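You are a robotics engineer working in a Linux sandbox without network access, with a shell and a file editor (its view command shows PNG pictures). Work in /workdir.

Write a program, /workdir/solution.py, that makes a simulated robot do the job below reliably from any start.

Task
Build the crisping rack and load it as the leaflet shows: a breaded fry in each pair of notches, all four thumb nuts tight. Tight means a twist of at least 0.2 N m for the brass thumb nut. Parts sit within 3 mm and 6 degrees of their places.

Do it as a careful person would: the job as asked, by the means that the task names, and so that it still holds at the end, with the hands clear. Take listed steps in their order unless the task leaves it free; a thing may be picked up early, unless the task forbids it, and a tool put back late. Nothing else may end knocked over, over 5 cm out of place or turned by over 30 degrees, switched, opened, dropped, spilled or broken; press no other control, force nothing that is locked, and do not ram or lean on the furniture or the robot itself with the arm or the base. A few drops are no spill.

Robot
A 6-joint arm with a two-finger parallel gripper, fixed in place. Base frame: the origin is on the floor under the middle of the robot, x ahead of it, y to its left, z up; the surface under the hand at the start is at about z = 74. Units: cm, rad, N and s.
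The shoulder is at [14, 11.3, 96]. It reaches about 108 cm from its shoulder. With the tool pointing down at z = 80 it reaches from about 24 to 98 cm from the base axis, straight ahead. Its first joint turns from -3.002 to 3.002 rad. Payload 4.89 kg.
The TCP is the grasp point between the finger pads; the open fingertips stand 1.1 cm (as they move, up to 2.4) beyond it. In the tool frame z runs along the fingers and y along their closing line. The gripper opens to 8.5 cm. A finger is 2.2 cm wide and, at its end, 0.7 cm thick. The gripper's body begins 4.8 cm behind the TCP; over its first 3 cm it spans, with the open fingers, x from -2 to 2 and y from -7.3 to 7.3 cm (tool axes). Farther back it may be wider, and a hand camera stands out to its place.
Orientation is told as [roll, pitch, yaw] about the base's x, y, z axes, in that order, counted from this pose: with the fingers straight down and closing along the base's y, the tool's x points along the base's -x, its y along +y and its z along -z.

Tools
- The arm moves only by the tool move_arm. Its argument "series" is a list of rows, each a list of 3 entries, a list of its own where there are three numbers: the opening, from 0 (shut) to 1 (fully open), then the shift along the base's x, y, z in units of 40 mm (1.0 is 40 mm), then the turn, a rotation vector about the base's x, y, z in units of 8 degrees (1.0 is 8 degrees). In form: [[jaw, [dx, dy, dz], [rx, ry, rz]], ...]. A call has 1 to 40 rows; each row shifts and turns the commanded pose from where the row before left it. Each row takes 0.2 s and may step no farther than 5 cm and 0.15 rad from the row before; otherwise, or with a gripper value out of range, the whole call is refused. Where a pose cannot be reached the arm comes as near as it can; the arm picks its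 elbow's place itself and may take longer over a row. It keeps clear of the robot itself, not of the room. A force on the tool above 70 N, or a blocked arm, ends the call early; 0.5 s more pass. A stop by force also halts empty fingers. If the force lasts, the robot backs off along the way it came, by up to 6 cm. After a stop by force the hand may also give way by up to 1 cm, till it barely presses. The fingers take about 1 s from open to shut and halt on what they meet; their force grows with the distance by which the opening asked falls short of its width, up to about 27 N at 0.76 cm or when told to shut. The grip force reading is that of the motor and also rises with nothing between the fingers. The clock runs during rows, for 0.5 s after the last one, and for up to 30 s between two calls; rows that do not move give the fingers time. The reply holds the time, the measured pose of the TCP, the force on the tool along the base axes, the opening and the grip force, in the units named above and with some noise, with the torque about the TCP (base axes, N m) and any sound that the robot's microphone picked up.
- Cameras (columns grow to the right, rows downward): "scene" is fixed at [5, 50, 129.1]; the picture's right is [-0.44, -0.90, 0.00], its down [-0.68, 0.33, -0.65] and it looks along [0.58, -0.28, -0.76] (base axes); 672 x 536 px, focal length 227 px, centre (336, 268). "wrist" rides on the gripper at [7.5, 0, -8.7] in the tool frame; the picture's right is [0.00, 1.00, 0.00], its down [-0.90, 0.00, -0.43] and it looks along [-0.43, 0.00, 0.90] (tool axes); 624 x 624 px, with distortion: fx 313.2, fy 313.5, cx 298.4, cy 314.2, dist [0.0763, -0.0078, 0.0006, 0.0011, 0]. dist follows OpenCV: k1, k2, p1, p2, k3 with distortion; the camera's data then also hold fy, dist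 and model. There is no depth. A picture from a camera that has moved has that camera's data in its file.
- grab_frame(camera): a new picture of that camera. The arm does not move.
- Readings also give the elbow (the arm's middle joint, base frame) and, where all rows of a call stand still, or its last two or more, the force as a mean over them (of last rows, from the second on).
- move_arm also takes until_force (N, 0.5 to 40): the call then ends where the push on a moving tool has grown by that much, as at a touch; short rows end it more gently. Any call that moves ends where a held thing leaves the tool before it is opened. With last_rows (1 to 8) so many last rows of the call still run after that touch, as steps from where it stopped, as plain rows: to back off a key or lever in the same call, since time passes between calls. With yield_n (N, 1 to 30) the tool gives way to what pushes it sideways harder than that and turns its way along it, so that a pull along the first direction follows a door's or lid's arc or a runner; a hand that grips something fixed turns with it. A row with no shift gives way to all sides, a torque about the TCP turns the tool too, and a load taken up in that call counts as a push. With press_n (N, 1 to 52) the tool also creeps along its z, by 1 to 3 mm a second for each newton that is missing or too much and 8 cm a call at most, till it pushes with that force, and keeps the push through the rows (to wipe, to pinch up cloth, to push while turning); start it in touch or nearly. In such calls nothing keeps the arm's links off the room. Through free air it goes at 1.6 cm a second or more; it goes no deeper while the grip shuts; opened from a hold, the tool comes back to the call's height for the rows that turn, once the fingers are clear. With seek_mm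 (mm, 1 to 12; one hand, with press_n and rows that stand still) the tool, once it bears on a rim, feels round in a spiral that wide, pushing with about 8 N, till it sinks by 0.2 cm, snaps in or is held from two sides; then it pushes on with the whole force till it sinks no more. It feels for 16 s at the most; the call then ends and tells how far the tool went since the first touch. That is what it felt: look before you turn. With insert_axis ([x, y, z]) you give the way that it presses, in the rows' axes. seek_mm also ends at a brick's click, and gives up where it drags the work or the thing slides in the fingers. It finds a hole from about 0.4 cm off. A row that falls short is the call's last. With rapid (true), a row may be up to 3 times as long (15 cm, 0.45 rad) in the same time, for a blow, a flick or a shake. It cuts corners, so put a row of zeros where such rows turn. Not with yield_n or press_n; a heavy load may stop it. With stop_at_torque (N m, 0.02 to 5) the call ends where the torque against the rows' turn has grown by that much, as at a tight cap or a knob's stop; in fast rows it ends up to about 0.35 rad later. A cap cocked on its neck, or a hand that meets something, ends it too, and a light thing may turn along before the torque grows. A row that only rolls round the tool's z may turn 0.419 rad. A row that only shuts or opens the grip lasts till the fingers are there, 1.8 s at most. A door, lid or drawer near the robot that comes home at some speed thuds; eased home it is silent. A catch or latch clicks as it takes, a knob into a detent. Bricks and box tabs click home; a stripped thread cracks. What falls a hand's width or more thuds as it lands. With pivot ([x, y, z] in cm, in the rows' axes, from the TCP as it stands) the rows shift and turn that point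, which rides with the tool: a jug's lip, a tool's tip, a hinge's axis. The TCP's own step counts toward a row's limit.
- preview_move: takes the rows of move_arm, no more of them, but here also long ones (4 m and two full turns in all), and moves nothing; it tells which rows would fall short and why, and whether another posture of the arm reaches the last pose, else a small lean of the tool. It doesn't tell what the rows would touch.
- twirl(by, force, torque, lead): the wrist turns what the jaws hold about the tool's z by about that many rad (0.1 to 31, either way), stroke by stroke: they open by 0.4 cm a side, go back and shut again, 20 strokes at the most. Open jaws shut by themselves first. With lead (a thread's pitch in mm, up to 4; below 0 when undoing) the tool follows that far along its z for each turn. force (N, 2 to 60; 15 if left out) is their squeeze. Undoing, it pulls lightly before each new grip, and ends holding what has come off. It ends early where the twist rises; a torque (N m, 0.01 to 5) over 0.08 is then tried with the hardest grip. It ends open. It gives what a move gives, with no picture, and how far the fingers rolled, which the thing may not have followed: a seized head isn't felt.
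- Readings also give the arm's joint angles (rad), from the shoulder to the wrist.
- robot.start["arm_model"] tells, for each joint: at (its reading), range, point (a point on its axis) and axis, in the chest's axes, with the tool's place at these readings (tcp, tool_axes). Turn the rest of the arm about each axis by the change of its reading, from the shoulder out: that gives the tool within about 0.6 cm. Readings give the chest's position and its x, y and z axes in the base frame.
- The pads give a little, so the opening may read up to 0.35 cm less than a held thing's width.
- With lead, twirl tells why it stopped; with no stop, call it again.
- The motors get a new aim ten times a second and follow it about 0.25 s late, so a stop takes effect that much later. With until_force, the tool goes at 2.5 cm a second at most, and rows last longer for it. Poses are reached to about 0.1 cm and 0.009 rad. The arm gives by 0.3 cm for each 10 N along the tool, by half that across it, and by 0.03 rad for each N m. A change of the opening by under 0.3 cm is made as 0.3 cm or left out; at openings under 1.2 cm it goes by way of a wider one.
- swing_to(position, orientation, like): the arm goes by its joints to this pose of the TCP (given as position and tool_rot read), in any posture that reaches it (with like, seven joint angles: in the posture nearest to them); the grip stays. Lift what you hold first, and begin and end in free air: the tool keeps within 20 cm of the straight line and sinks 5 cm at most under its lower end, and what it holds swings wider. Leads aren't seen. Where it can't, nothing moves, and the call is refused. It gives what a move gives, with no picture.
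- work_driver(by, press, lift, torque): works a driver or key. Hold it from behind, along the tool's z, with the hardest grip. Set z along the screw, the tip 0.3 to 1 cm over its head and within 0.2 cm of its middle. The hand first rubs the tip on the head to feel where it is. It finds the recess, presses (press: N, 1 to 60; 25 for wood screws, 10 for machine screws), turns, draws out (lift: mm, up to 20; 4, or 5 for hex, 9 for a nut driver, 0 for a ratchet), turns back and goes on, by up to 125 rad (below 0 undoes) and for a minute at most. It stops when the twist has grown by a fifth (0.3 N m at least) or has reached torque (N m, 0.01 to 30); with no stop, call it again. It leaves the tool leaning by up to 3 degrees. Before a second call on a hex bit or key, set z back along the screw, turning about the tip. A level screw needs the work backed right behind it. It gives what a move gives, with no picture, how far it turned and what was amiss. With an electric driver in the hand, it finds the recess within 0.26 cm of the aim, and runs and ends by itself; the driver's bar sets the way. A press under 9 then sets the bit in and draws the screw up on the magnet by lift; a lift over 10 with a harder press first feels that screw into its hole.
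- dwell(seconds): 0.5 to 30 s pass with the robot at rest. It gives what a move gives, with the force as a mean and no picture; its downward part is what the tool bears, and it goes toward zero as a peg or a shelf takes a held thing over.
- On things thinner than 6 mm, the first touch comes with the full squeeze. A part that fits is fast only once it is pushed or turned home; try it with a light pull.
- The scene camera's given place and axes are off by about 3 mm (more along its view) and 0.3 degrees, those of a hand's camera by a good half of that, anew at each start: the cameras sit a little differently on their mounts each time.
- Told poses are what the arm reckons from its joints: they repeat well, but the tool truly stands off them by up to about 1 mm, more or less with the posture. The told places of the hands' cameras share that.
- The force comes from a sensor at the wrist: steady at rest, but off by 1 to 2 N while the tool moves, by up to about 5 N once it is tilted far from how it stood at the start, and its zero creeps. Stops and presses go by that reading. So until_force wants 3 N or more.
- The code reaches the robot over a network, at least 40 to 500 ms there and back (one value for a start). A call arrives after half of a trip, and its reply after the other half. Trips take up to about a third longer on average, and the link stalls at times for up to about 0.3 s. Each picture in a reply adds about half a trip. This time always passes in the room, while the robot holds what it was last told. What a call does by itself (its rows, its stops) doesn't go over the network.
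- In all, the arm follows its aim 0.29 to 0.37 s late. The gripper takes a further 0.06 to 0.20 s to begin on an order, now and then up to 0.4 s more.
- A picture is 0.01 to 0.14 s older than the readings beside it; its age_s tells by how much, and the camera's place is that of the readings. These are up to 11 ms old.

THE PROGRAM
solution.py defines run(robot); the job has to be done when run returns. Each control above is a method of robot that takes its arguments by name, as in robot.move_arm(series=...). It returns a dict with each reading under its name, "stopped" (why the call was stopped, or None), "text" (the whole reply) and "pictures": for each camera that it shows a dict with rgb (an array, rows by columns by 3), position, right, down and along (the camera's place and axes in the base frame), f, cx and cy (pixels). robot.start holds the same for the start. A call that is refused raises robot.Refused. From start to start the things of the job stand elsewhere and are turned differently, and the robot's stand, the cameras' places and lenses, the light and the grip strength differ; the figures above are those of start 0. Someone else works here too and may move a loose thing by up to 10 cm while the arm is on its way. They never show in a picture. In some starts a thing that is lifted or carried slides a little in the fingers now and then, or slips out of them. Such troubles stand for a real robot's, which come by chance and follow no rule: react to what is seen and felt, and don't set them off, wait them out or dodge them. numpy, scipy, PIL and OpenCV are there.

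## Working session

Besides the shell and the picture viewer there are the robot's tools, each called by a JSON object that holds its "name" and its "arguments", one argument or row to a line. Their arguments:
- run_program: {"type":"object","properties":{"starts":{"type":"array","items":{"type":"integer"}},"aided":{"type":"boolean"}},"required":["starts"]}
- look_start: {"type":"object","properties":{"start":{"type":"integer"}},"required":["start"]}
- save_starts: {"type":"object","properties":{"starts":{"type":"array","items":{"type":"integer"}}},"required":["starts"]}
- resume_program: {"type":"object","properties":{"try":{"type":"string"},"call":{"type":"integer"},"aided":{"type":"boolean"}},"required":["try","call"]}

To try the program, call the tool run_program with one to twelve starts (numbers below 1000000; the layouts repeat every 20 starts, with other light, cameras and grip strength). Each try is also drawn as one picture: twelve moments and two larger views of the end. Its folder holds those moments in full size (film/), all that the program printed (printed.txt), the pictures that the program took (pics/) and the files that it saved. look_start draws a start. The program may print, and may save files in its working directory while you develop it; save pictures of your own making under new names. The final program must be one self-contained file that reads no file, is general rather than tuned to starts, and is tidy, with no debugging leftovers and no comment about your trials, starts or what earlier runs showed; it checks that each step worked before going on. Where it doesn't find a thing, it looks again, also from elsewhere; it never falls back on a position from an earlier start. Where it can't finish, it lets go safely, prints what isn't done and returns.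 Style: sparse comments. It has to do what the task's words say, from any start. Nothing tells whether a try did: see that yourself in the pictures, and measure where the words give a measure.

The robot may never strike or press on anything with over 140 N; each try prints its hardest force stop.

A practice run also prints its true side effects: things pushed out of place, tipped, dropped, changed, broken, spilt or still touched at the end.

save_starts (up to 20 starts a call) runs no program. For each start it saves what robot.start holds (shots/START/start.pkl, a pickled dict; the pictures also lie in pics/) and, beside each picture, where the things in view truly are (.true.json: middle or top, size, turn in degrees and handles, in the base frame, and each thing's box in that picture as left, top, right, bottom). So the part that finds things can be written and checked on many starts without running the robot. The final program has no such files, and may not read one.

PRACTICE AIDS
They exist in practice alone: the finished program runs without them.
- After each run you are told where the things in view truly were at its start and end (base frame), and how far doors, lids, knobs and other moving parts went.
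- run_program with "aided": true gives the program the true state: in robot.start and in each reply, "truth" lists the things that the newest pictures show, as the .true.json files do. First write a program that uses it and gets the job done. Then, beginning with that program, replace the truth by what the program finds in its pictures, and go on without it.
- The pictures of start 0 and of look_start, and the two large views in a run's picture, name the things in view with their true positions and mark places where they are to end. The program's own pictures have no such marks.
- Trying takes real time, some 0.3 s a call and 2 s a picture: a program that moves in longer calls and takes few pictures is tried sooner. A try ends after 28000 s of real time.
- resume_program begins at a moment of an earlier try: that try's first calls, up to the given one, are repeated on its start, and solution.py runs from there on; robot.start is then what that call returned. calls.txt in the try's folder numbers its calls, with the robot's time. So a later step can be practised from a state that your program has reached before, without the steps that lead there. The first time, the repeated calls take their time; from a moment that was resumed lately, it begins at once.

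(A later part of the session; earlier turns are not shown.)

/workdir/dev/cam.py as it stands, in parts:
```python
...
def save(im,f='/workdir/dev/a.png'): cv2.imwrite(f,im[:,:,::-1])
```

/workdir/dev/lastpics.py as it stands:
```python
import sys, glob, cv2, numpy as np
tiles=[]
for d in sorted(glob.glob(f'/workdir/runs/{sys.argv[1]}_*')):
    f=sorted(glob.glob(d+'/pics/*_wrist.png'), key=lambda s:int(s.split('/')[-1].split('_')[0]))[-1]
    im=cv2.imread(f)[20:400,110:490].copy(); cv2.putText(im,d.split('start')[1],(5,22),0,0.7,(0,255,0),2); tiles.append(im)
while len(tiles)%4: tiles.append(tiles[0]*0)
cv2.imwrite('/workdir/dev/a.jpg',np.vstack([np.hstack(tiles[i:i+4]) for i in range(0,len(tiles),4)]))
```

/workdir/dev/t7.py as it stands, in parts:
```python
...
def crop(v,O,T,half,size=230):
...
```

{"name": "run_program", "arguments": {
  "starts": [600,601,602,604,612,613,615,616,618,611,614,619],
  "aided": false
}}

```text
start 600: the program ran to its end; ended at 1317 s after 312 calls; force stops 0; side effects: none; picture: runs/050_start600/film.png
truly, at the start (base frame, cm): drip pan middle [54.5, 25.3, 79.6], turned -40.0 degrees; notched rail middle [17.3, 33.2, 74.9], turned -36.0 degrees; rack spacer middle [28.9, 49.4, 76.0], turned 177.0 degrees; notched rail middle [22.3, 37.1, 74.9], turned -46.0 degrees; rack spacer middle [33.9, 62.7, 76.0], turned 103.0 degrees; notched rail middle [26.5, 41.9, 74.9], turned -35.0 degrees; rack spacer middle [52.3, 48.1, 76.0], turned -71.0 degrees; notched rail middle [43.4, 57.4, 74.9], turned -121.0 degrees; rack spacer middle [28.8, 21.3, 76.0], turned 179.0 degrees; breaded fry middle [67.8, 0.8, 75.3], turned -47.0 degrees; breaded fry middle [71.2, -3.2, 75.3], turned -51.0 degrees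; breaded fry middle [74.5, -7.1, 75.3], turned -48.0 degrees; breaded fry middle [77.9, -11.1, 75.3], turned -52.0 degrees; breaded fry middle [78.0, 9.5, 75.3], turned -50.0 degrees; breaded fry middle [81.3, 5.5, 75.3], turned -46.0 degrees; breaded fry middle [84.7, 1.6, 75.3], turned -51.0 degrees
truly, at the end (base frame, cm): drip pan middle [54.4, 25.2, 79.6], turned -40.0 degrees; notched rail middle [52.2, 22.5, 82.9], turned -40.0 degrees; rack spacer middle [65.5, 20.5, 80.0], turned -178.0 degrees; notched rail middle [56.8, 27.9, 82.9], turned -40.0 degrees; rack spacer middle [60.9, 15.0, 80.0], turned 92.0 degrees; notched rail middle [52.1, 22.5, 77.1], turned -40.0 degrees; rack spacer middle [48.0, 35.4, 80.0], turned -51.0 degrees; notched rail middle [56.8, 28.0, 77.1], turned 140.0 degrees; rack spacer middle [43.3, 29.9, 80.0], turned -153.0 degrees; breaded fry middle [56.1, 23.8, 77.9], turned -40.0 degrees; breaded fry middle [52.8, 26.7, 83.7], turned -40.0 degrees; breaded fry middle [49.5, 29.5, 83.7], turned -40.0 degrees; breaded fry middle [59.5, 20.9, 77.9], turned -40.0 degrees; breaded fry middle [49.4, 29.5, 77.9], turned -40.0 degrees; breaded fry middle [59.4, 21.0, 83.7], turned -40.0 degrees; breaded fry middle [56.1, 23.8, 83.7], turned -40.0 degrees
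The rack is built, tightened and loaded.

start 601: the program ran to its end; ended at 1339 s after 307 calls; force stops 0; side effects: none; picture: runs/050_start601/film.png
truly, at the start (base frame, cm): drip pan middle [66.2, 23.1, 79.6], turned -48.0 degrees; notched rail middle [31.4, 33.1, 74.9], turned -49.0 degrees; rack spacer middle [60.9, 57.9, 76.0], turned 13.0 degrees; notched rail middle [35.8, 37.9, 74.9], turned -43.0 degrees; rack spacer middle [48.9, 60.3, 76.0], turned 57.0 degrees; notched rail middle [39.4, 43.7, 74.9], turned -42.0 degrees; rack spacer middle [54.1, 47.0, 76.0], turned -26.0 degrees; notched rail middle [46.7, 47.1, 74.9], turned -46.0 degrees; rack spacer middle [68.4, 45.5, 76.0], turned 164.0 degrees; breaded fry middle [79.7, 2.7, 75.3], turned -43.0 degrees; breaded fry middle [83.4, -0.9, 75.3], turned -47.0 degrees; breaded fry middle [87.1, -4.6, 75.3], turned -44.0 degrees; breaded fry middle [90.8, -8.2, 75.3], turned -48.0 degrees; breaded fry middle [89.1, 12.3, 75.3], turned -46.0 degrees; breaded fry middle [92.8, 8.6, 75.3], turned -42.0 degrees; breaded fry middle [96.5, 5.0, 75.3], turned -47.0 degrees
truly, at the end (base frame, cm): drip pan middle [66.2, 23.1, 79.6], turned -48.0 degrees; notched rail middle [63.6, 20.6, 82.9], turned -48.0 degrees; rack spacer middle [76.6, 17.0, 80.0], turned 19.0 degrees; notched rail middle [63.6, 20.7, 77.1], turned -48.0 degrees; rack spacer middle [71.3, 12.1, 80.0], turned 56.0 degrees; notched rail middle [68.9, 25.5, 82.9], turned -48.0 degrees; rack spacer middle [55.7, 29.1, 80.0], turned 2.0 degrees; notched rail middle [68.9, 25.5, 77.1], turned -48.0 degrees; rack spacer middle [61.1, 33.9, 80.0], turned 176.0 degrees; breaded fry middle [67.7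, 21.4, 77.9], turned -48.0 degrees; breaded fry middle [64.8, 24.6, 77.9], turned -48.0 degrees; breaded fry middle [61.8, 27.9, 77.9], turned -48.0 degrees; breaded fry middle [70.7, 18.1, 83.7], turned -48.0 degrees; breaded fry middle [70.7, 18.1, 77.9], turned -48.0 degrees; breaded fry middle [64.7, 24.6, 83.7], turned -48.0 degrees; breaded fry middle [67.7, 21.4, 83.7], turned -48.0 degrees
The rack is built, tightened and loaded.

start 602: the program ran to its end; ended at 1160 s after 302 calls; force stops 0; side effects: none; picture: runs/050_start602/film.png
truly, at the start (base frame, cm): drip pan middle [54.5, 24.5, 79.6], turned -43.0 degrees; notched rail middle [25.1, 34.1, 74.9], turned -49.0 degrees; rack spacer middle [58.5, 47.0, 76.0], turned 143.0 degrees; notched rail middle [28.0, 41.1, 74.9], turned -44.0 degrees; rack spacer middle [32.8, 67.6, 76.0], turned 106.0 degrees; notched rail middle [30.3, 46.1, 74.9], turned -43.0 degrees; rack spacer middle [46.9, 50.6, 76.0], turned 105.0 degrees; notched rail middle [35.2, 49.1, 74.9], turned -46.0 degrees; rack spacer middle [44.3, 7.7, 76.0], turned -143.0 degrees; breaded fry middle [69.3, 5.9, 75.3], turned -54.0 degrees; breaded fry middle [72.2, 1.6, 75.3], turned -58.0 degrees; breaded fry middle [75.1, -2.8, 75.3], turned -55.0 degrees; breaded fry middle [78.1, -7.1, 75.3], turned -59.0 degrees; breaded fry middle [80.5, 13.4, 75.3], turned -57.0 degrees; breaded fry middle [83.4, 9.0, 75.3], turned -53.0 degrees; breaded fry middle [86.3, 4.7, 75.3], turned -58.0 degrees
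truly, at the end (base frame, cm): drip pan middle [54.5, 24.5, 79.6], turned -43.0 degrees; notched rail middle [52.1, 21.8, 77.1], turned -43.0 degrees; rack spacer middle [48.6, 35.0, 80.0], turned 160.0 degrees; notched rail middle [57.0, 27.1, 82.9], turned -43.0 degrees; rack spacer middle [65.3, 19.3, 80.0], turned 93.0 degrees; notched rail middle [52.0, 21.9, 82.9], turned 137.0 degrees; rack spacer middle [43.6, 29.7, 80.0], turned 115.0 degrees; notched rail middle [57.0, 27.1, 77.1], turned 137.0 degrees; rack spacer middle [60.4, 14.0, 80.0], turned -81.0 degrees; breaded fry middle [59.3, 20.0, 77.9], turned -43.0 degrees; breaded fry middle [56.0, 23.1, 77.9], turned -43.0 degrees; breaded fry middle [59.3, 20.1, 83.7], turned -43.0 degrees; breaded fry middle [52.8, 26.1, 83.7], turned -43.0 degrees; breaded fry middle [52.9, 26.1, 77.9], turned -43.0 degrees; breaded fry middle [49.6, 29.1, 77.9], turned -43.0 degrees; breaded fry middle [56.1, 23.1, 83.7], turned -43.0 degrees
The rack is built, tightened and loaded.

start 604: the program ran to its end; ended at 1268 s after 302 calls; force stops 0; side effects: none; picture: runs/050_start604/film.png
truly, at the start (base frame, cm): drip pan middle [47.8, 27.6, 79.6], turned -41.0 degrees; notched rail middle [16.2, 41.8, 74.9], turned -48.0 degrees; rack spacer middle [8.9, 40.0, 76.0], turned -132.0 degrees; notched rail middle [31.1, 64.9, 74.9], turned 84.0 degrees; rack spacer middle [34.7, 51.3, 76.0], turned -30.0 degrees; notched rail middle [21.8, 45.7, 74.9], turned -53.0 degrees; rack spacer middle [13.2, 37.8, 76.0], turned -76.0 degrees; notched rail middle [25.9, 51.3, 74.9], turned -46.0 degrees; rack spacer middle [27.7, 29.6, 76.0], turned 171.0 degrees; breaded fry middle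 [58.1, -2.6, 75.3], turned -38.0 degrees; breaded fry middle [62.1, -5.9, 75.3], turned -42.0 degrees; breaded fry middle [66.1, -9.2, 75.3], turned -39.0 degrees; breaded fry middle [70.1, -12.5, 75.3], turned -43.0 degrees; breaded fry middle [66.6, 7.8, 75.3], turned -41.0 degrees; breaded fry middle [70.6, 4.4, 75.3], turned -37.0 degrees; breaded fry middle [74.6, 1.1, 75.3], turned -42.0 degrees
truly, at the end (base frame, cm): drip pan middle [47.7, 27.5, 79.6], turned -41.0 degrees; notched rail middle [45.4, 24.8, 82.9], turned 139.0 degrees; rack spacer middle [54.0, 17.2, 80.0], turned 160.0 degrees; notched rail middle [50.2, 30.3, 77.1], turned -41.0 degrees; rack spacer middle [41.5, 37.8, 80.0], turned -19.0 degrees; notched rail middle [45.4, 24.8, 77.1], turned 139.0 degrees; rack spacer middle [58.8, 22.7, 80.0], turned -109.0 degrees; notched rail middle [50.2, 30.2, 82.9], turned 139.0 degrees; rack spacer middle [36.8, 32.4, 80.0], turned 173.0 degrees; breaded fry middle [49.4, 26.1, 77.9], turned -41.0 degrees; breaded fry middle [46.1, 29.0, 77.9], turned -41.0 degrees; breaded fry middle [46.1, 29.0, 83.7], turned -41.0 degrees; breaded fry middle [42.8, 31.9, 83.7], turned -41.0 degrees; breaded fry middle [52.7, 23.2, 77.9], turned -41.0 degrees; breaded fry middle [42.7, 31.9, 77.9], turned -41.0 degrees; breaded fry middle [52.7, 23.2, 83.7], turned -41.0 degrees
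The rack is built, tightened and loaded.

start 612: the program ran to its end; ended at 1161 s after 302 calls; force stops 0; side effects: none; picture: runs/050_start612/film.png
truly, at the start (base frame, cm): drip pan middle [52.3, 24.0, 79.6], turned -45.0 degrees; notched rail middle [16.3, 39.2, 74.9], turned 5.0 degrees; rack spacer middle [40.9, 66.8, 76.0], turned 28.0 degrees; notched rail middle [43.7, 54.6, 74.9], turned 144.0 degrees; rack spacer middle [60.1, 35.3, 76.0], turned -125.0 degrees; notched rail middle [35.6, 21.7, 74.9], turned 135.0 degrees; rack spacer middle [38.7, 49.4, 76.0], turned -49.0 degrees; notched rail middle [32.8, 48.7, 74.9], turned -48.0 degrees; rack spacer middle [34.0, 54.0, 76.0], turned -149.0 degrees; breaded fry middle [65.5, 1.6, 75.3], turned -50.0 degrees; breaded fry middle [68.6, -2.5, 75.3], turned -54.0 degrees; breaded fry middle [71.8, -6.6, 75.3], turned -51.0 degrees; breaded fry middle [75.0, -10.7, 75.3], turned -55.0 degrees; breaded fry middle [76.1, 9.8, 75.3], turned -53.0 degrees; breaded fry middle [79.3, 5.7, 75.3], turned -49.0 degrees; breaded fry middle [82.4, 1.5, 75.3], turned -54.0 degrees
truly, at the end (base frame, cm): drip pan middle [52.3, 24.0, 79.6], turned -45.0 degrees; notched rail middle [49.8, 21.5, 82.9], turned -45.0 degrees; rack spacer middle [57.9, 13.3, 80.0], turned 22.0 degrees; notched rail middle [49.8, 21.5, 77.1], turned 135.0 degrees; rack spacer middle [46.8, 34.7, 80.0], turned -95.0 degrees; notched rail middle [54.9, 26.6, 77.1], turned 135.0 degrees; rack spacer middle [41.7, 29.5, 80.0], turned -50.0 degrees; notched rail middle [54.9, 26.6, 82.9], turned 135.0 degrees; rack spacer middle [63.0, 18.4, 80.0], turned -159.0 degrees; breaded fry middle [53.8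, 22.4, 77.9], turned -45.0 degrees; breaded fry middle [50.7, 25.5, 77.9], turned -45.0 degrees; breaded fry middle [53.9, 22.5, 83.7], turned -45.0 degrees; breaded fry middle [50.7, 25.6, 83.7], turned -45.0 degrees; breaded fry middle [57.0, 19.3, 77.9], turned -45.0 degrees; breaded fry middle [47.6, 28.6, 77.9], turned -45.0 degrees; breaded fry middle [57.0, 19.3, 83.7], turned -45.0 degrees
The rack is built, tightened and loaded.

start 613: the program ran to its end; ended at 1491 s after 412 calls; force stops 0; side effects: none; picture: runs/050_start613/film.png
truly, at the start (base frame, cm): drip pan middle [70.2, 20.3, 79.6], turned -45.0 degrees; notched rail middle [36.5, 29.4, 74.9], turned -39.0 degrees; rack spacer middle [57.2, 62.3, 76.0], turned 15.0 degrees; notched rail middle [39.4, 34.0, 74.9], turned -44.0 degrees; rack spacer middle [28.1, 30.8, 76.0], turned 135.0 degrees; notched rail middle [45.0, 35.7, 74.9], turned -46.0 degrees; rack spacer middle [77.6, 35.9, 76.0], turned 93.0 degrees; notched rail middle [51.4, 45.4, 74.9], turned -70.0 degrees; rack spacer middle [83.5, 26.5, 76.0], turned 104.0 degrees; breaded fry middle [76.6, -3.5, 75.3], turned -47.0 degrees; breaded fry middle [80.0, -7.4, 75.3], turned -51.0 degrees; breaded fry middle [83.4, -11.4, 75.3], turned -48.0 degrees; breaded fry middle [86.8, -15.3, 75.3], turned -52.0 degrees; breaded fry middle [86.7, 5.3, 75.3], turned -50.0 degrees; breaded fry middle [90.1, 1.3, 75.3], turned -46.0 degrees; breaded fry middle [93.6, -2.6, 75.3], turned -51.0 degrees
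truly, at the end (base frame, cm): drip pan middle [70.1, 20.3, 79.6], turned -45.0 degrees; notched rail middle [67.6, 17.7, 77.1], turned -45.0 degrees; rack spacer middle [64.5, 30.9, 80.0], turned 24.0 degrees; notched rail middle [67.6, 17.7, 82.9], turned -45.0 degrees; rack spacer middle [75.7, 9.6, 80.0], turned 156.0 degrees; notched rail middle [72.7, 22.8, 77.1], turned -45.0 degrees; rack spacer middle [59.4, 25.7, 80.0], turned -7.0 degrees; notched rail middle [72.7, 22.8, 82.9], turned 136.0 degrees; rack spacer middle [80.8, 14.7, 80.0], turned 135.0 degrees; breaded fry middle [71.8, 18.7, 77.9], turned -44.0 degrees; breaded fry middle [65.4, 24.9, 77.9], turned -44.0 degrees; breaded fry middle [71.7, 18.7, 83.7], turned -45.0 degrees; breaded fry middle [68.6, 21.8, 83.7], turned -45.0 degrees; breaded fry middle [74.8, 15.6, 77.9], turned -45.0 degrees; breaded fry middle [68.6, 21.8, 77.9], turned -44.0 degrees; breaded fry middle [74.8, 15.6, 83.7], turned -45.0 degrees
The rack is built, tightened and loaded.

start 615: the program ran to its end; ended at 1283 s after 311 calls; force stops 0; side effects: none; picture: runs/050_start615/film.png
truly, at the start (base frame, cm): drip pan middle [63.7, 21.6, 79.6], turned -48.0 degrees; notched rail middle [25.9, 29.8, 74.9], turned -46.0 degrees; rack spacer middle [59.9, 43.7, 76.0], turned 19.0 degrees; notched rail middle [31.6, 32.7, 74.9], turned -48.0 degrees; rack spacer middle [55.4, 40.8, 76.0], turned -79.0 degrees; notched rail middle [37.4, 37.3, 74.9], turned -37.0 degrees; rack spacer middle [40.4, 56.4, 76.0], turned -50.0 degrees; notched rail middle [42.0, 44.8, 74.9], turned -34.0 degrees; rack spacer middle [43.9, 20.3, 76.0], turned -98.0 degrees; breaded fry middle [74.1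, -5.3, 75.3], turned -32.0 degrees; breaded fry middle [78.4, -8.2, 75.3], turned -36.0 degrees; breaded fry middle [82.7, -11.1, 75.3], turned -33.0 degrees; breaded fry middle [86.9, -14.1, 75.3], turned -37.0 degrees; breaded fry middle [81.7, 5.8, 75.3], turned -35.0 degrees; breaded fry middle [85.9, 2.9, 75.3], turned -31.0 degrees; breaded fry middle [90.2, -0.1, 75.3], turned -36.0 degrees
truly, at the end (base frame, cm): drip pan middle [63.6, 21.6, 79.6], turned -48.0 degrees; notched rail middle [61.0, 19.2, 82.9], turned -48.0 degrees; rack spacer middle [74.0, 15.5, 80.0], turned 31.0 degrees; notched rail middle [66.4, 24.0, 82.9], turned -48.0 degrees; rack spacer middle [58.6, 32.6, 80.0], turned -71.0 degrees; notched rail middle [66.3, 24.0, 77.1], turned -48.0 degrees; rack spacer middle [68.6, 10.7, 80.0], turned -53.0 degrees; notched rail middle [61.0, 19.2, 77.1], turned -48.0 degrees; rack spacer middle [53.3, 27.7, 80.0], turned -70.0 degrees; breaded fry middle [65.1, 19.9, 77.9], turned -48.0 degrees; breaded fry middle [68.0, 16.7, 83.7], turned -48.0 degrees; breaded fry middle [62.1, 23.2, 83.7], turned -48.0 degrees; breaded fry middle [59.2, 26.5, 83.7], turned -48.0 degrees; breaded fry middle [67.9, 16.6, 77.9], turned -48.0 degrees; breaded fry middle [62.2, 23.2, 77.9], turned -48.0 degrees; breaded fry middle [59.3, 26.5, 77.9], turned -48.0 degrees
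The rack is built, tightened and loaded.

start 616: the program ran to its end; ended at 1182 s after 302 calls; force stops 0; side effects: none; picture: runs/050_start616/film.png
truly, at the start (base frame, cm): drip pan middle [65.9, 23.7, 79.6], turned -44.0 degrees; notched rail middle [29.2, 29.4, 74.9], turned -43.0 degrees; rack spacer middle [57.6, 57.8, 76.0], turned 37.0 degrees; notched rail middle [34.1, 36.2, 74.9], turned 147.0 degrees; rack spacer middle [60.0, 60.9, 76.0], turned -127.0 degrees; notched rail middle [41.6, 41.9, 74.9], turned -43.0 degrees; rack spacer middle [52.8, 56.3, 76.0], turned -109.0 degrees; notched rail middle [47.2, 48.6, 74.9], turned -40.0 degrees; rack spacer middle [67.0, 41.7, 76.0], turned 95.0 degrees; breaded fry middle [78.3, 0.7, 75.3], turned -46.0 degrees; breaded fry middle [81.8, -3.2, 75.3], turned -50.0 degrees; breaded fry middle [85.3, -7.1, 75.3], turned -47.0 degrees; breaded fry middle [88.7, -10.9, 75.3], turned -51.0 degrees; breaded fry middle [88.3, 9.6, 75.3], turned -49.0 degrees; breaded fry middle [91.8, 5.7, 75.3], turned -45.0 degrees; breaded fry middle [95.2, 1.9, 75.3], turned -50.0 degrees
truly, at the end (base frame, cm): drip pan middle [65.9, 23.7, 79.6], turned -44.0 degrees; notched rail middle [63.4, 21.1, 82.9], turned -44.0 degrees; rack spacer middle [76.7, 18.3, 80.0], turned 38.0 degrees; notched rail middle [68.4, 26.3, 82.9], turned 136.0 degrees; rack spacer middle [71.6, 13.1, 80.0], turned -126.0 degrees; notched rail middle [63.4, 21.2, 77.1], turned -44.0 degrees; rack spacer middle [55.2, 29.0, 80.0], turned -110.0 degrees; notched rail middle [68.4, 26.3, 77.1], turned -44.0 degrees; rack spacer middle [60.1, 34.2, 80.0], turned 125.0 degrees; breaded fry middle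 [67.4, 22.2, 77.9], turned -44.0 degrees; breaded fry middle [61.1, 28.4, 77.9], turned -44.0 degrees; breaded fry middle [67.5, 22.2, 83.7], turned -44.0 degrees; breaded fry middle [64.3, 25.3, 83.7], turned -44.0 degrees; breaded fry middle [70.6, 19.2, 77.9], turned -44.0 degrees; breaded fry middle [64.2, 25.2, 77.9], turned -44.0 degrees; breaded fry middle [70.6, 19.1, 83.7], turned -44.0 degrees
The rack is built, tightened and loaded.

start 618: the program ran to its end; ended at 1223 s after 311 calls; force stops 0; side effects: none; picture: runs/050_start618/film.png
truly, at the start (base frame, cm): drip pan middle [59.4, 24.0, 79.6], turned -45.0 degrees; notched rail middle [21.4, 30.9, 74.9], turned -39.0 degrees; rack spacer middle [43.6, 40.3, 76.0], turned 24.0 degrees; notched rail middle [27.8, 38.1, 74.9], turned -53.0 degrees; rack spacer middle [35.5, 17.0, 76.0], turned 55.0 degrees; notched rail middle [35.2, 41.7, 74.9], turned -48.0 degrees; rack spacer middle [67.0, 36.7, 76.0], turned -162.0 degrees; notched rail middle [50.4, 51.3, 74.9], turned 136.0 degrees; rack spacer middle [42.1, 45.0, 76.0], turned 131.0 degrees; breaded fry middle [73.1, -2.1, 75.3], turned -35.0 degrees; breaded fry middle [77.3, -5.2, 75.3], turned -39.0 degrees; breaded fry middle [81.5, -8.3, 75.3], turned -36.0 degrees; breaded fry middle [85.6, -11.4, 75.3], turned -40.0 degrees; breaded fry middle [81.1, 8.6, 75.3], turned -38.0 degrees; breaded fry middle [85.3, 5.5, 75.3], turned -34.0 degrees; breaded fry middle [89.5, 2.4, 75.3], turned -39.0 degrees
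truly, at the end (base frame, cm): drip pan middle [59.4, 24.0, 79.6], turned -45.0 degrees; notched rail middle [56.9, 21.4, 82.9], turned -45.0 degrees; rack spacer middle [48.8, 29.6, 80.0], turned 9.0 degrees; notched rail middle [62.0, 26.5, 82.9], turned 135.0 degrees; rack spacer middle [65.0, 13.3, 80.0], turned 100.0 degrees; notched rail middle [56.8, 21.4, 77.1], turned -45.0 degrees; rack spacer middle [53.9, 34.7, 80.0], turned -131.0 degrees; notched rail middle [61.9, 26.5, 77.1], turned 135.0 degrees; rack spacer middle [70.1, 18.4, 80.0], turned 131.0 degrees; breaded fry middle [61.0, 22.4, 77.9], turned -45.0 degrees; breaded fry middle [57.9, 25.5, 83.7], turned -45.0 degrees; breaded fry middle [54.7, 28.7, 83.7], turned -45.0 degrees; breaded fry middle [61.0, 22.4, 83.7], turned -45.0 degrees; breaded fry middle [64.1, 19.3, 77.9], turned -45.0 degrees; breaded fry middle [57.9, 25.5, 77.9], turned -45.0 degrees; breaded fry middle [54.7, 28.7, 77.9], turned -45.0 degrees
The rack is built, tightened and loaded.

start 611: the program ran to its end; ended at 1306 s after 318 calls; force stops 0; side effects: none; picture: runs/050_start611/film.png
truly, at the start (base frame, cm): drip pan middle [51.7, 17.7, 79.6], turned -138.0 degrees; notched rail middle [19.3, 30.7, 74.9], turned -44.0 degrees; rack spacer middle [32.6, 61.6, 76.0], turned 53.0 degrees; notched rail middle [20.3, 38.5, 74.9], turned -43.0 degrees; rack spacer middle [52.1, 42.1, 76.0], turned -62.0 degrees; notched rail middle [28.6, 39.9, 74.9], turned -48.0 degrees; rack spacer middle [59.8, 42.1, 76.0], turned 142.0 degrees; notched rail middle [34.8, 45.0, 74.9], turned -58.0 degrees; rack spacer middle [53.6, 55.8, 76.0], turned -57.0 degrees; breaded fry middle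 [56.1, -1.0, 75.3], turned -46.0 degrees; breaded fry middle [59.6, -4.8, 75.3], turned -50.0 degrees; breaded fry middle [63.1, -8.7, 75.3], turned -47.0 degrees; breaded fry middle [66.6, -12.6, 75.3], turned -51.0 degrees; breaded fry middle [66.1, 8.0, 75.3], turned -49.0 degrees; breaded fry middle [69.6, 4.1, 75.3], turned -45.0 degrees; breaded fry middle [73.1, 0.3, 75.3], turned -50.0 degrees
truly, at the end (base frame, cm): drip pan middle [51.6, 17.7, 79.6], turned -138.0 degrees; notched rail middle [54.1, 15.0, 82.9], turned 42.0 degrees; rack spacer middle [40.7, 12.7, 80.0], turned -55.0 degrees; notched rail middle [49.3, 20.3, 82.9], turned -138.0 degrees; rack spacer middle [62.6, 22.6, 80.0], turned -141.0 degrees; notched rail middle [49.3, 20.4, 77.1], turned -138.0 degrees; rack spacer middle [57.8, 28.0, 80.0], turned 64.0 degrees; notched rail middle [54.0, 15.0, 77.1], turned -138.0 degrees; breaded fry middle [50.0, 16.2, 77.9], turned -138.0 degrees; breaded fry middle [56.5, 22.1, 77.9], turned -138.0 degrees; breaded fry middle [50.0, 16.2, 83.7], turned -138.0 degrees; breaded fry middle [56.6, 22.0, 83.7], turned -138.0 degrees; breaded fry middle [46.7, 13.3, 77.9], turned -139.0 degrees; breaded fry middle [53.3, 19.1, 77.9], turned -138.0 degrees; breaded fry middle [46.7, 13.2, 83.7], turned -138.0 degrees; breaded fry middle [53.2, 19.1, 83.7], turned -138.0 degrees
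The rack is built, tightened and loaded.

start 614: the program ran to its end; ended at 1254 s after 302 calls; force stops 0; side effects: none; picture: runs/050_start614/film.png
truly, at the start (base frame, cm): drip pan middle [70.6, 33.6, 79.6], turned -51.0 degrees; notched rail middle [39.2, 31.7, 74.9], turned 148.0 degrees; rack spacer middle [51.8, 75.2, 76.0], turned 96.0 degrees; notched rail middle [36.9, 45.1, 74.9], turned -40.0 degrees; rack spacer middle [62.0, 70.5, 76.0], turned -74.0 degrees; notched rail middle [39.8, 49.1, 74.9], turned -46.0 degrees; rack spacer middle [52.1, 63.8, 76.0], turned 175.0 degrees; notched rail middle [46.3, 54.3, 74.9], turned -45.0 degrees; rack spacer middle [57.4, 26.9, 76.0], turned 49.0 degrees; breaded fry middle [76.9, 7.2, 75.3], turned -40.0 degrees; breaded fry middle [80.7, 3.7, 75.3], turned -44.0 degrees; breaded fry middle [84.6, 0.2, 75.3], turned -41.0 degrees; breaded fry middle [88.4, -3.3, 75.3], turned -45.0 degrees; breaded fry middle [85.9, 17.1, 75.3], turned -43.0 degrees; breaded fry middle [89.8, 13.6, 75.3], turned -39.0 degrees; breaded fry middle [93.6, 10.1, 75.3], turned -44.0 degrees
truly, at the end (base frame, cm): drip pan middle [70.6, 33.6, 79.6], turned -51.0 degrees; notched rail middle [73.4, 35.8, 77.1], turned 129.0 degrees; rack spacer middle [75.0, 22.4, 80.0], turned 90.0 degrees; notched rail middle [67.9, 31.4, 82.9], turned -51.0 degrees; rack spacer middle [80.7, 26.9, 80.0], turned -74.0 degrees; notched rail middle [73.5, 35.9, 82.9], turned -51.0 degrees; rack spacer middle [66.2, 44.8, 80.0], turned 169.0 degrees; notched rail middle [67.8, 31.3, 77.1], turned -51.0 degrees; rack spacer middle [60.6, 40.3, 80.0], turned 73.0 degrees; breaded fry middle [72.0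, 31.9, 77.9], turned -51.0 degrees; breaded fry middle [72.0, 31.9, 83.7], turned -51.0 degrees; breaded fry middle [74.8, 28.5, 83.7], turned -51.0 degrees; breaded fry middle [69.3, 35.4, 83.7], turned -51.0 degrees; breaded fry middle [74.7, 28.5, 77.9], turned -51.0 degrees; breaded fry middle [69.2, 35.3, 77.9], turned -51.0 degrees; breaded fry middle [66.4, 38.7, 77.9], turned -51.0 degrees
The rack is built, tightened and loaded.

start 619: the program ran to its end; ended at 1284 s after 314 calls; force stops 0; side effects: none; picture: runs/050_start619/film.png
truly, at the start (base frame, cm): drip pan middle [58.1, -23.6, 79.6], turned -87.0 degrees; notched rail middle [41.9, 3.0, 74.9], turned -88.0 degrees; rack spacer middle [77.4, 18.3, 76.0], turned 41.0 degrees; notched rail middle [47.0, 5.5, 74.9], turned -91.0 degrees; rack spacer middle [66.2, -4.6, 76.0], turned -162.0 degrees; notched rail middle [51.8, 8.3, 74.9], turned 87.0 degrees; rack spacer middle [81.7, 4.9, 76.0], turned 34.0 degrees; notched rail middle [61.7, 7.1, 74.9], turned -89.0 degrees; rack spacer middle [37.0, 8.6, 76.0], turned -75.0 degrees; breaded fry middle [52.6, -50.8, 75.3], turned -93.0 degrees; breaded fry middle [52.1, -56.0, 75.3], turned -97.0 degrees; breaded fry middle [51.6, -61.1, 75.3], turned -94.0 degrees; breaded fry middle [51.2, -66.3, 75.3], turned -98.0 degrees; breaded fry middle [65.9, -52.0, 75.3], turned -96.0 degrees; breaded fry middle [65.5, -57.2, 75.3], turned -92.0 degrees; breaded fry middle [65.0, -62.3, 75.3], turned -97.0 degrees
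truly, at the end (base frame, cm): drip pan middle [58.1, -23.6, 79.6], turned -87.0 degrees; notched rail middle [54.5, -23.8, 77.1], turned -87.0 degrees; rack spacer middle [55.2, -35.4, 80.0], turned 44.0 degrees; notched rail middle [54.5, -23.9, 82.9], turned -87.0 degrees; rack spacer middle [61.1, -12.0, 80.0], turned -99.0 degrees; notched rail middle [61.7, -23.4, 82.9], turned 93.0 degrees; rack spacer middle [62.3, -35.0, 80.0], turned 126.0 degrees; notched rail middle [61.7, -23.4, 77.1], turned -87.0 degrees; rack spacer middle [53.9, -12.4, 80.0], turned -66.0 degrees; breaded fry middle [58.5, -30.2, 77.9], turned -87.0 degrees; breaded fry middle [58.0, -21.4, 77.9], turned -87.0 degrees; breaded fry middle [58.3, -25.8, 83.7], turned -87.0 degrees; breaded fry middle [58.0, -21.4, 83.7], turned -87.0 degrees; breaded fry middle [58.2, -25.8, 77.9], turned -87.0 degrees; breaded fry middle [57.7, -17.0, 77.9], turned -87.0 degrees; breaded fry middle [58.5, -30.2, 83.7], turned -87.0 degrees
The rack is built, tightened and loaded.
```

```bash
cd /workdir && cat dev/truthcheck.py; python3 dev/lastpics.py 050; for d in runs/050_*; do echo $d $(grep -c twirl $d/calls.txt); done
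```

```text
import numpy as np, sys
def report(data):
    for line in data.strip().split('\n'):
        name, pan, spacers, fries = line.split('|')
        px, py, yaw = map(float, pan.split()); yaw = np.radians(yaw)
        S = np.array(spacers.split(), float).reshape(-1, 2); F = np.array(fries.split(), float).reshape(-1, 2)
        def local(P, c, a): return (P - c) @ np.array([[np.cos(a), -np.sin(a)], [np.sin(a), np.cos(a)]])
        c = np.array([px, py]); L = local(S, c, yaw); G = np.sign(L) * (11.5, 3.6)
        yaw += np.sum(G[:, 0] * L[:, 1] - G[:, 1] * L[:, 0]) / np.sum(G * G)
        c = (c + (S.mean(0) if len(S) == 4 else c)) / 2
        L = local(F, c, yaw); n = np.array([-6.6, -2.2, 2.2, 6.6])
        e = np.hypot(np.abs(L[:, :1] - n).min(1), L[:, 1])
        print(name, 'spacers %.2f' % np.linalg.norm(local(S, c, yaw) - G, axis=1).max(), 'fries max %.2f' % e.max(), e.round(2))
if __name__ == '__main__': report(sys.stdin.read())
runs/050_start600 12
runs/050_start601 12
runs/050_start602 12
runs/050_start604 12
runs/050_start611 12
runs/050_start612 12
runs/050_start613 12
runs/050_start614 12
runs/050_start615 12
runs/050_start616 12
runs/050_start618 12
runs/050_start619 12
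```

View /workdir/dev/a.jpg

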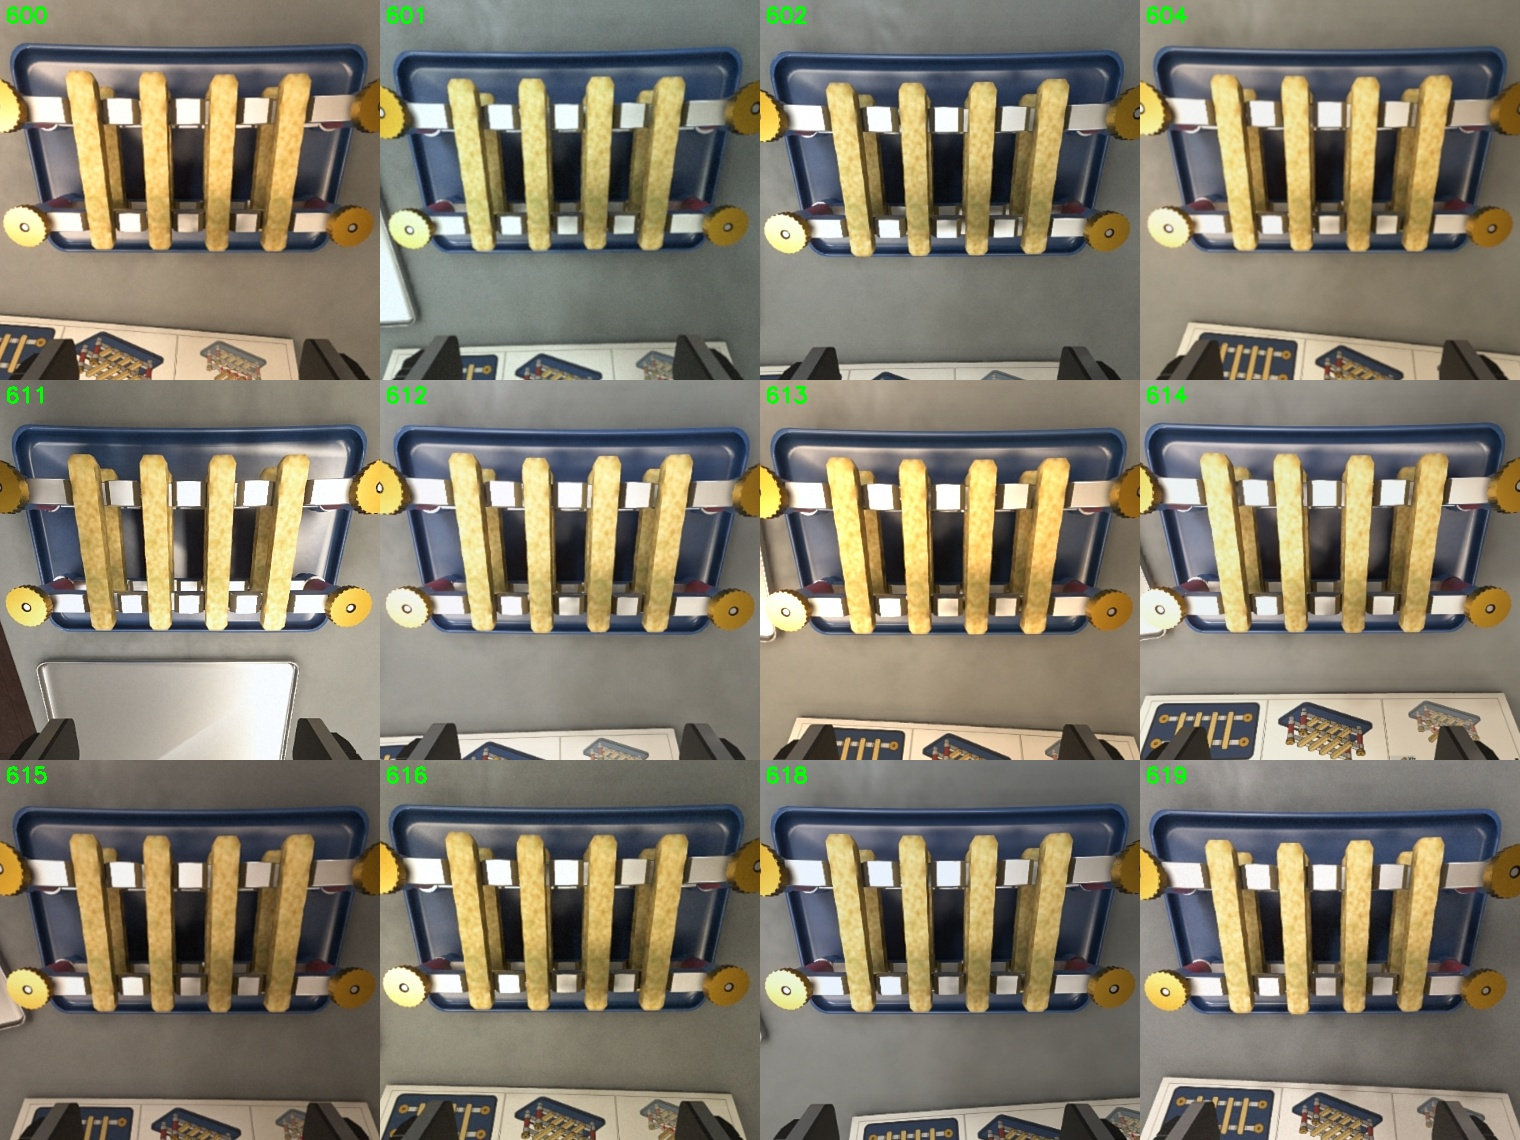

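View /workdir/runs/050_start611/film.png

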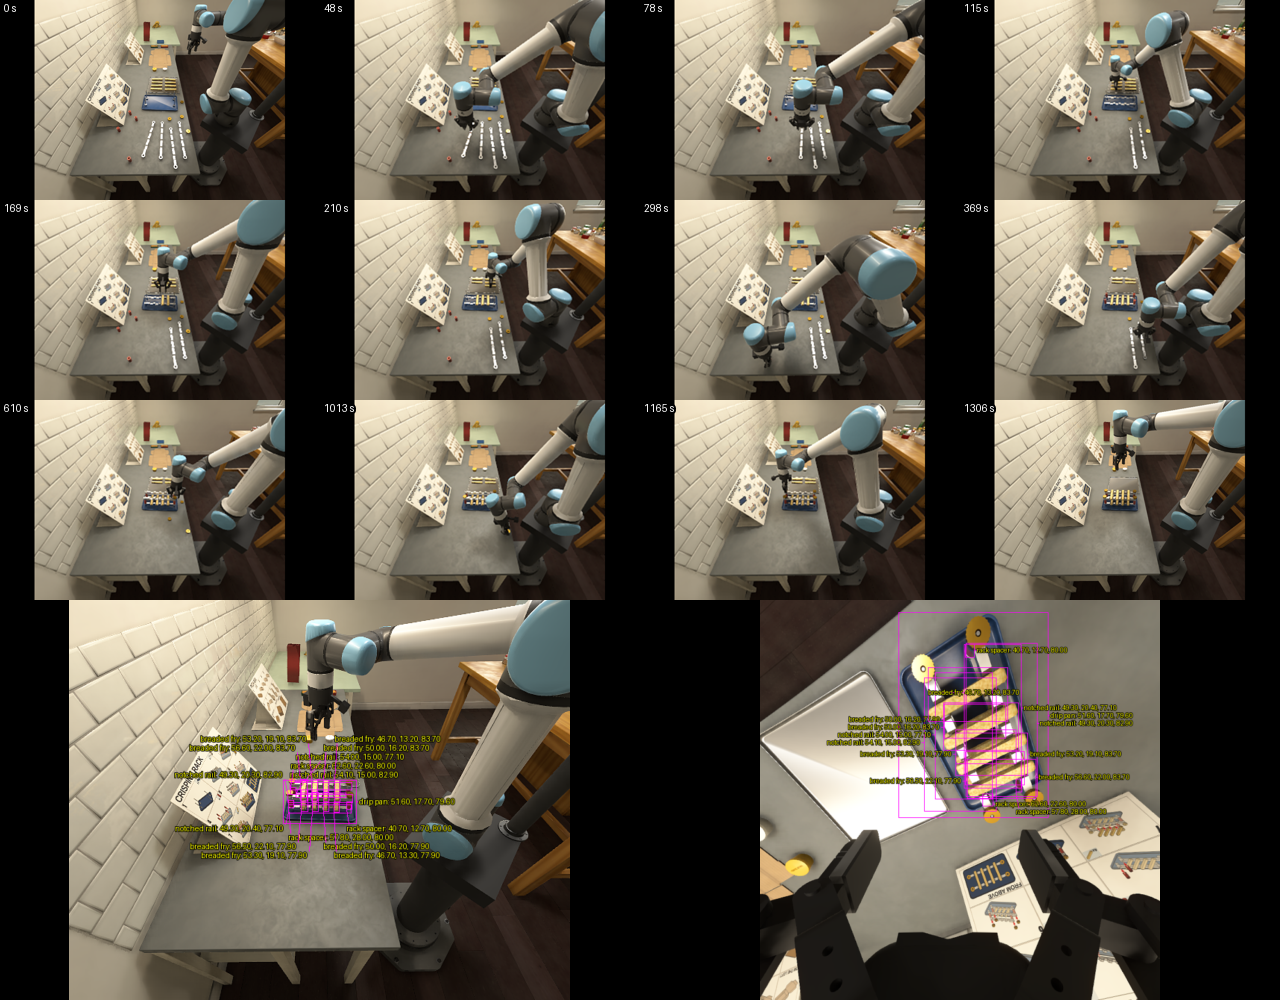

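```bash
cd /workdir && python3 dev/truthcheck.py <<'E'
600|54.4 25.2 -40|65.5 20.5 60.9 15.0 48.0 35.4 43.3 29.9|56.1 23.8 52.8 26.7 49.5 29.5 59.5 20.9 49.4 29.5 59.4 21.0 56.1 23.8
601|66.2 23.1 -48|76.6 17.0 71.3 12.1 55.7 29.1 61.1 33.9|67.7 21.4 64.8 24.6 61.8 27.9 70.7 18.1 70.7 18.1 64.7 24.6 67.7 21.4
602|54.5 24.5 -43|48.6 35.0 65.3 19.3 43.6 29.7 60.4 14.0|59.3 20.0 56.0 23.1 59.3 20.1 52.8 26.1 52.9 26.1 49.6 29.1 56.1 23.1
604|47.7 27.5 -41|54.0 17.2 41.5 37.8 58.8 22.7 36.8 32.4|49.4 26.1 46.1 29.0 46.1 29.0 42.8 31.9 52.7 23.2 42.7 31.9 52.7 23.2
612|52.3 24.0 -45|57.9 13.3 46.8 34.7 41.7 29.5 63.0 18.4|53.8 22.4 50.7 25.5 53.9 22.5 50.7 25.6 57.0 19.3 47.6 28.6 57.0 19.3
613|70.1 20.3 -45|64.5 30.9 75.7 9.6 59.4 25.7 80.8 14.7|71.8 18.7 65.4 24.9 71.7 18.7 68.6 21.8 74.8 15.6 68.6 21.8 74.8 15.6
615|63.6 21.6 -48|74.0 15.5 58.6 32.6 68.6 10.7 53.3 27.7|65.1 19.9 68.0 16.7 62.1 23.2 59.2 26.5 67.9 16.6 62.2 23.2 59.3 26.5
616|65.9 23.7 -44|76.7 18.3 71.6 13.1 55.2 29.0 60.1 34.2|67.4 22.2 61.1 28.4 67.5 22.2 64.3 25.3 70.6 19.2 64.2 25.2 70.6 19.1
618|59.4 24.0 -45|48.8 29.6 65.0 13.3 53.9 34.7 70.1 18.4|61.0 22.4 57.9 25.5 54.7 28.7 61.0 22.4 64.1 19.3 57.9 25.5 54.7 28.7
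611|51.6 17.7 -138|40.7 12.7 62.6 22.6 57.8 28.0|50.0 16.2 56.5 22.1 50.0 16.2 56.6 22.0 46.7 13.3 53.3 19.1 46.7 13.2 53.2 19.1
614|70.6 33.6 -51|75.0 22.4 80.7 26.9 66.2 44.8 60.6 40.3|72.0 31.9 72.0 31.9 74.8 28.5 69.3 35.4 74.7 28.5 69.2 35.3 66.4 38.7
619|58.1 -23.6 -87|55.2 -35.4 61.1 -12.0 62.3 -35.0 53.9 -12.4|58.5 -30.2 58.0 -21.4 58.3 -25.8 58.0 -21.4 58.2 -25.8 57.7 -17.0 58.5 -30.2
E
python3 - <<'E'
import glob, json
for d in sorted(glob.glob('/workdir/runs/050_*')):
    calls=[l.split() for l in open(d+'/calls.txt')]
    s=''; n=0
    for c in calls:
        if c[-1]=='move_arm': n+=1
        else:
            s+=(str(n) if n<10 else '(%d)'%n) if c[-1]=='grab_frame' else 'T'; n=0
    print(d[-3:], s)
E
```

```text
600 spacers 0.05 fries max 0.12 [0.03 0.1  0.12 0.06 0.04 0.08 0.03]
601 spacers 0.08 fries max 0.13 [0.05 0.13 0.08 0.11 0.11 0.08 0.05]
602 spacers 0.05 fries max 0.14 [0.01 0.14 0.11 0.13 0.1  0.11 0.1 ]
604 spacers 0.08 fries max 0.08 [0.04 0.04 0.04 0.04 0.04 0.08 0.04]
612 spacers 0.10 fries max 0.09 [0.08 0.08 0.07 0.09 0.02 0.09 0.02]
613 spacers 0.10 fries max 0.14 [0.14 0.01 0.04 0.06 0.02 0.06 0.02]
615 spacers 0.08 fries max 0.17 [0.08 0.03 0.06 0.02 0.17 0.08 0.11]
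616 spacers 0.10 fries max 0.15 [0.1  0.15 0.05 0.1  0.12 0.12 0.05]
618 spacers 0.04 fries max 0.07 [0.05 0.07 0.07 0.05 0.03 0.07 0.07]
611 spacers 0.10 fries max 0.12 [0.06 0.03 0.06 0.11 0.03 0.08 0.12 0.08]
614 spacers 0.07 fries max 0.11 [0.01 0.01 0.06 0.11 0.07 0.03 0.08]
619 spacers 0.09 fries max 0.08 [0.05 0.05 0.08 0.05 0.06 0.08 0.05]
600 01111111111541541551551551551541541541541615415415TTT215TTT215TTT215TTT21551551551551
601 01111111111115415415515515515515416415415415415415TTT215TTT215TTT215TTT21551551551551
602 011111111115415415515515515515415415415415415415TTT215TTT215TTT215TTT21551551551551
604 011111111115415415515515515515415415415415415415TTT215TTT215TTT215TTT21551551551551
611 01111111111541541525152515515515415415411115415415415TTT215TTT215TTT216TTT21551551551551
612 011111111115415415515515515515415415415415415415TTT215TTT215TTT215TTT21551551551551
613 01111111111541615415515515515516111(12)11(12)1541541541541541541511911(12)11(12)15TTT215TTT215TTT215TTT21551551551551
614 011111111115415415515515515515415415415415415415TTT215TTT215TTT215TTT21551551551551
615 01111111111541615415515515515515415415415415415415TTT215TTT215TTT215TTT21551551551551
616 011111111115415415515515515515415415415415415415TTT215TTT215TTT215TTT21551551551551
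618 01111111111541541551551551551541541541541541541615TTT215TTT215TTT215TTT21551551551551
619 0111111111115415415515515515515415416415415415415TTT21615TTT215TTT215TTT21551551551551
```

```bash
cd /workdir && cat > dev/seq.py <<'E'
import sys, glob, re
from PIL import Image, ImageDraw
out=[]
for a in sys.argv[1:]:
    s, lo, hi = a.split(':')
    fs=sorted(glob.glob(f'/workdir/runs/050_start{s}/pics/*_*.png'), key=lambda f:int(f.split('/')[-1].split('_')[0]))
    out+=[(f'{s}/{k}',fs[k]) for k in range(int(lo),int(hi))]
W=300; C=6
im=Image.new('RGB',(W*C,W*((len(out)+C-1)//C)))
for k,(n,f) in enumerate(out):
    p=Image.open(f).convert('RGB').crop((60,60,564,564)).resize((W,W))
    ImageDraw.Draw(p).text((5,5),n,fill=(255,255,0))
    im.paste(p,((k%C)*W,(k//C)*W))
im.save('/workdir/dev/a.jpg',quality=88)
E
ls runs/050_start613/pics | head -4; python3 dev/seq.py 613:29:41 613:56:68
```

```text
000_scene.json
000_scene.png
000_wrist.json
000_wrist.png
```

View /workdir/dev/a.jpg

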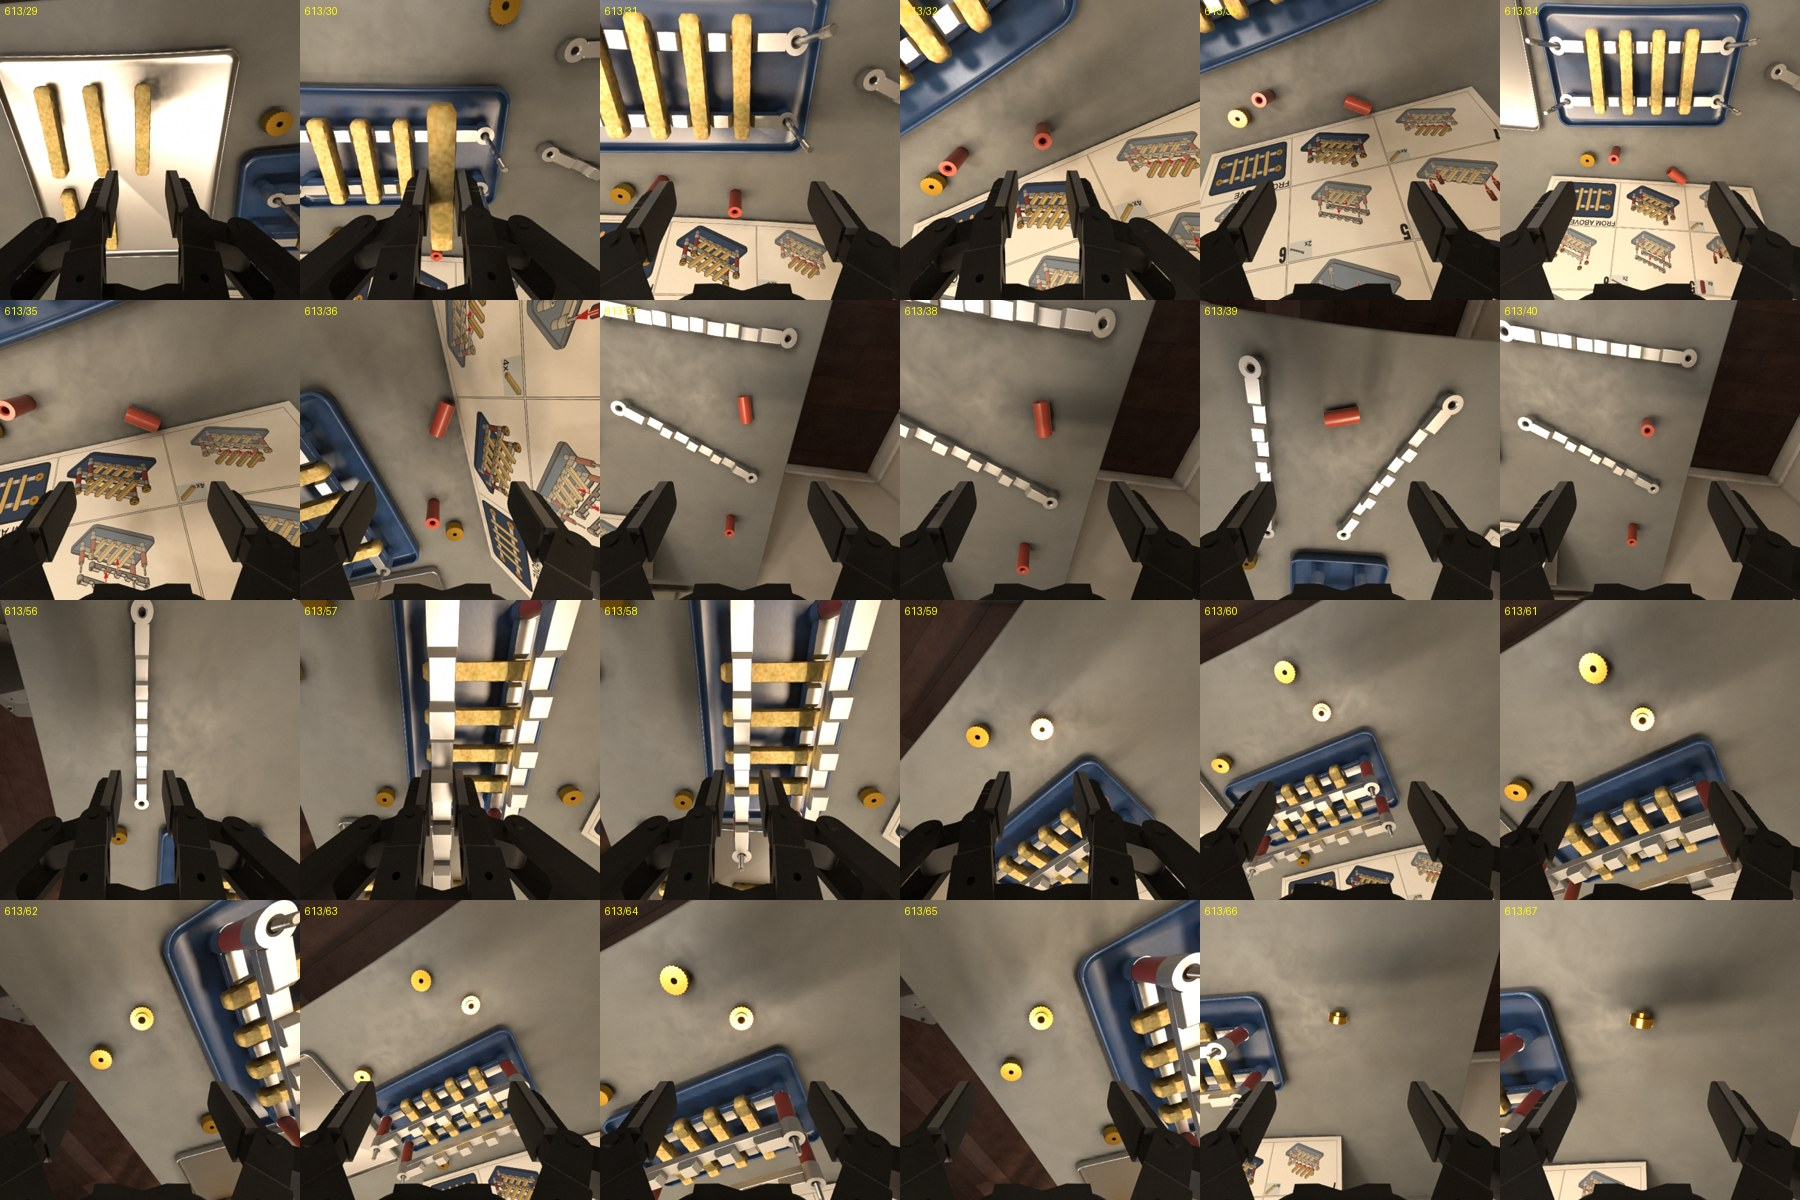

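```bash
cd /workdir && python3 dev/seq.py 611:18:28 611:38:46 619:51:57
```

```text
(no output)
```

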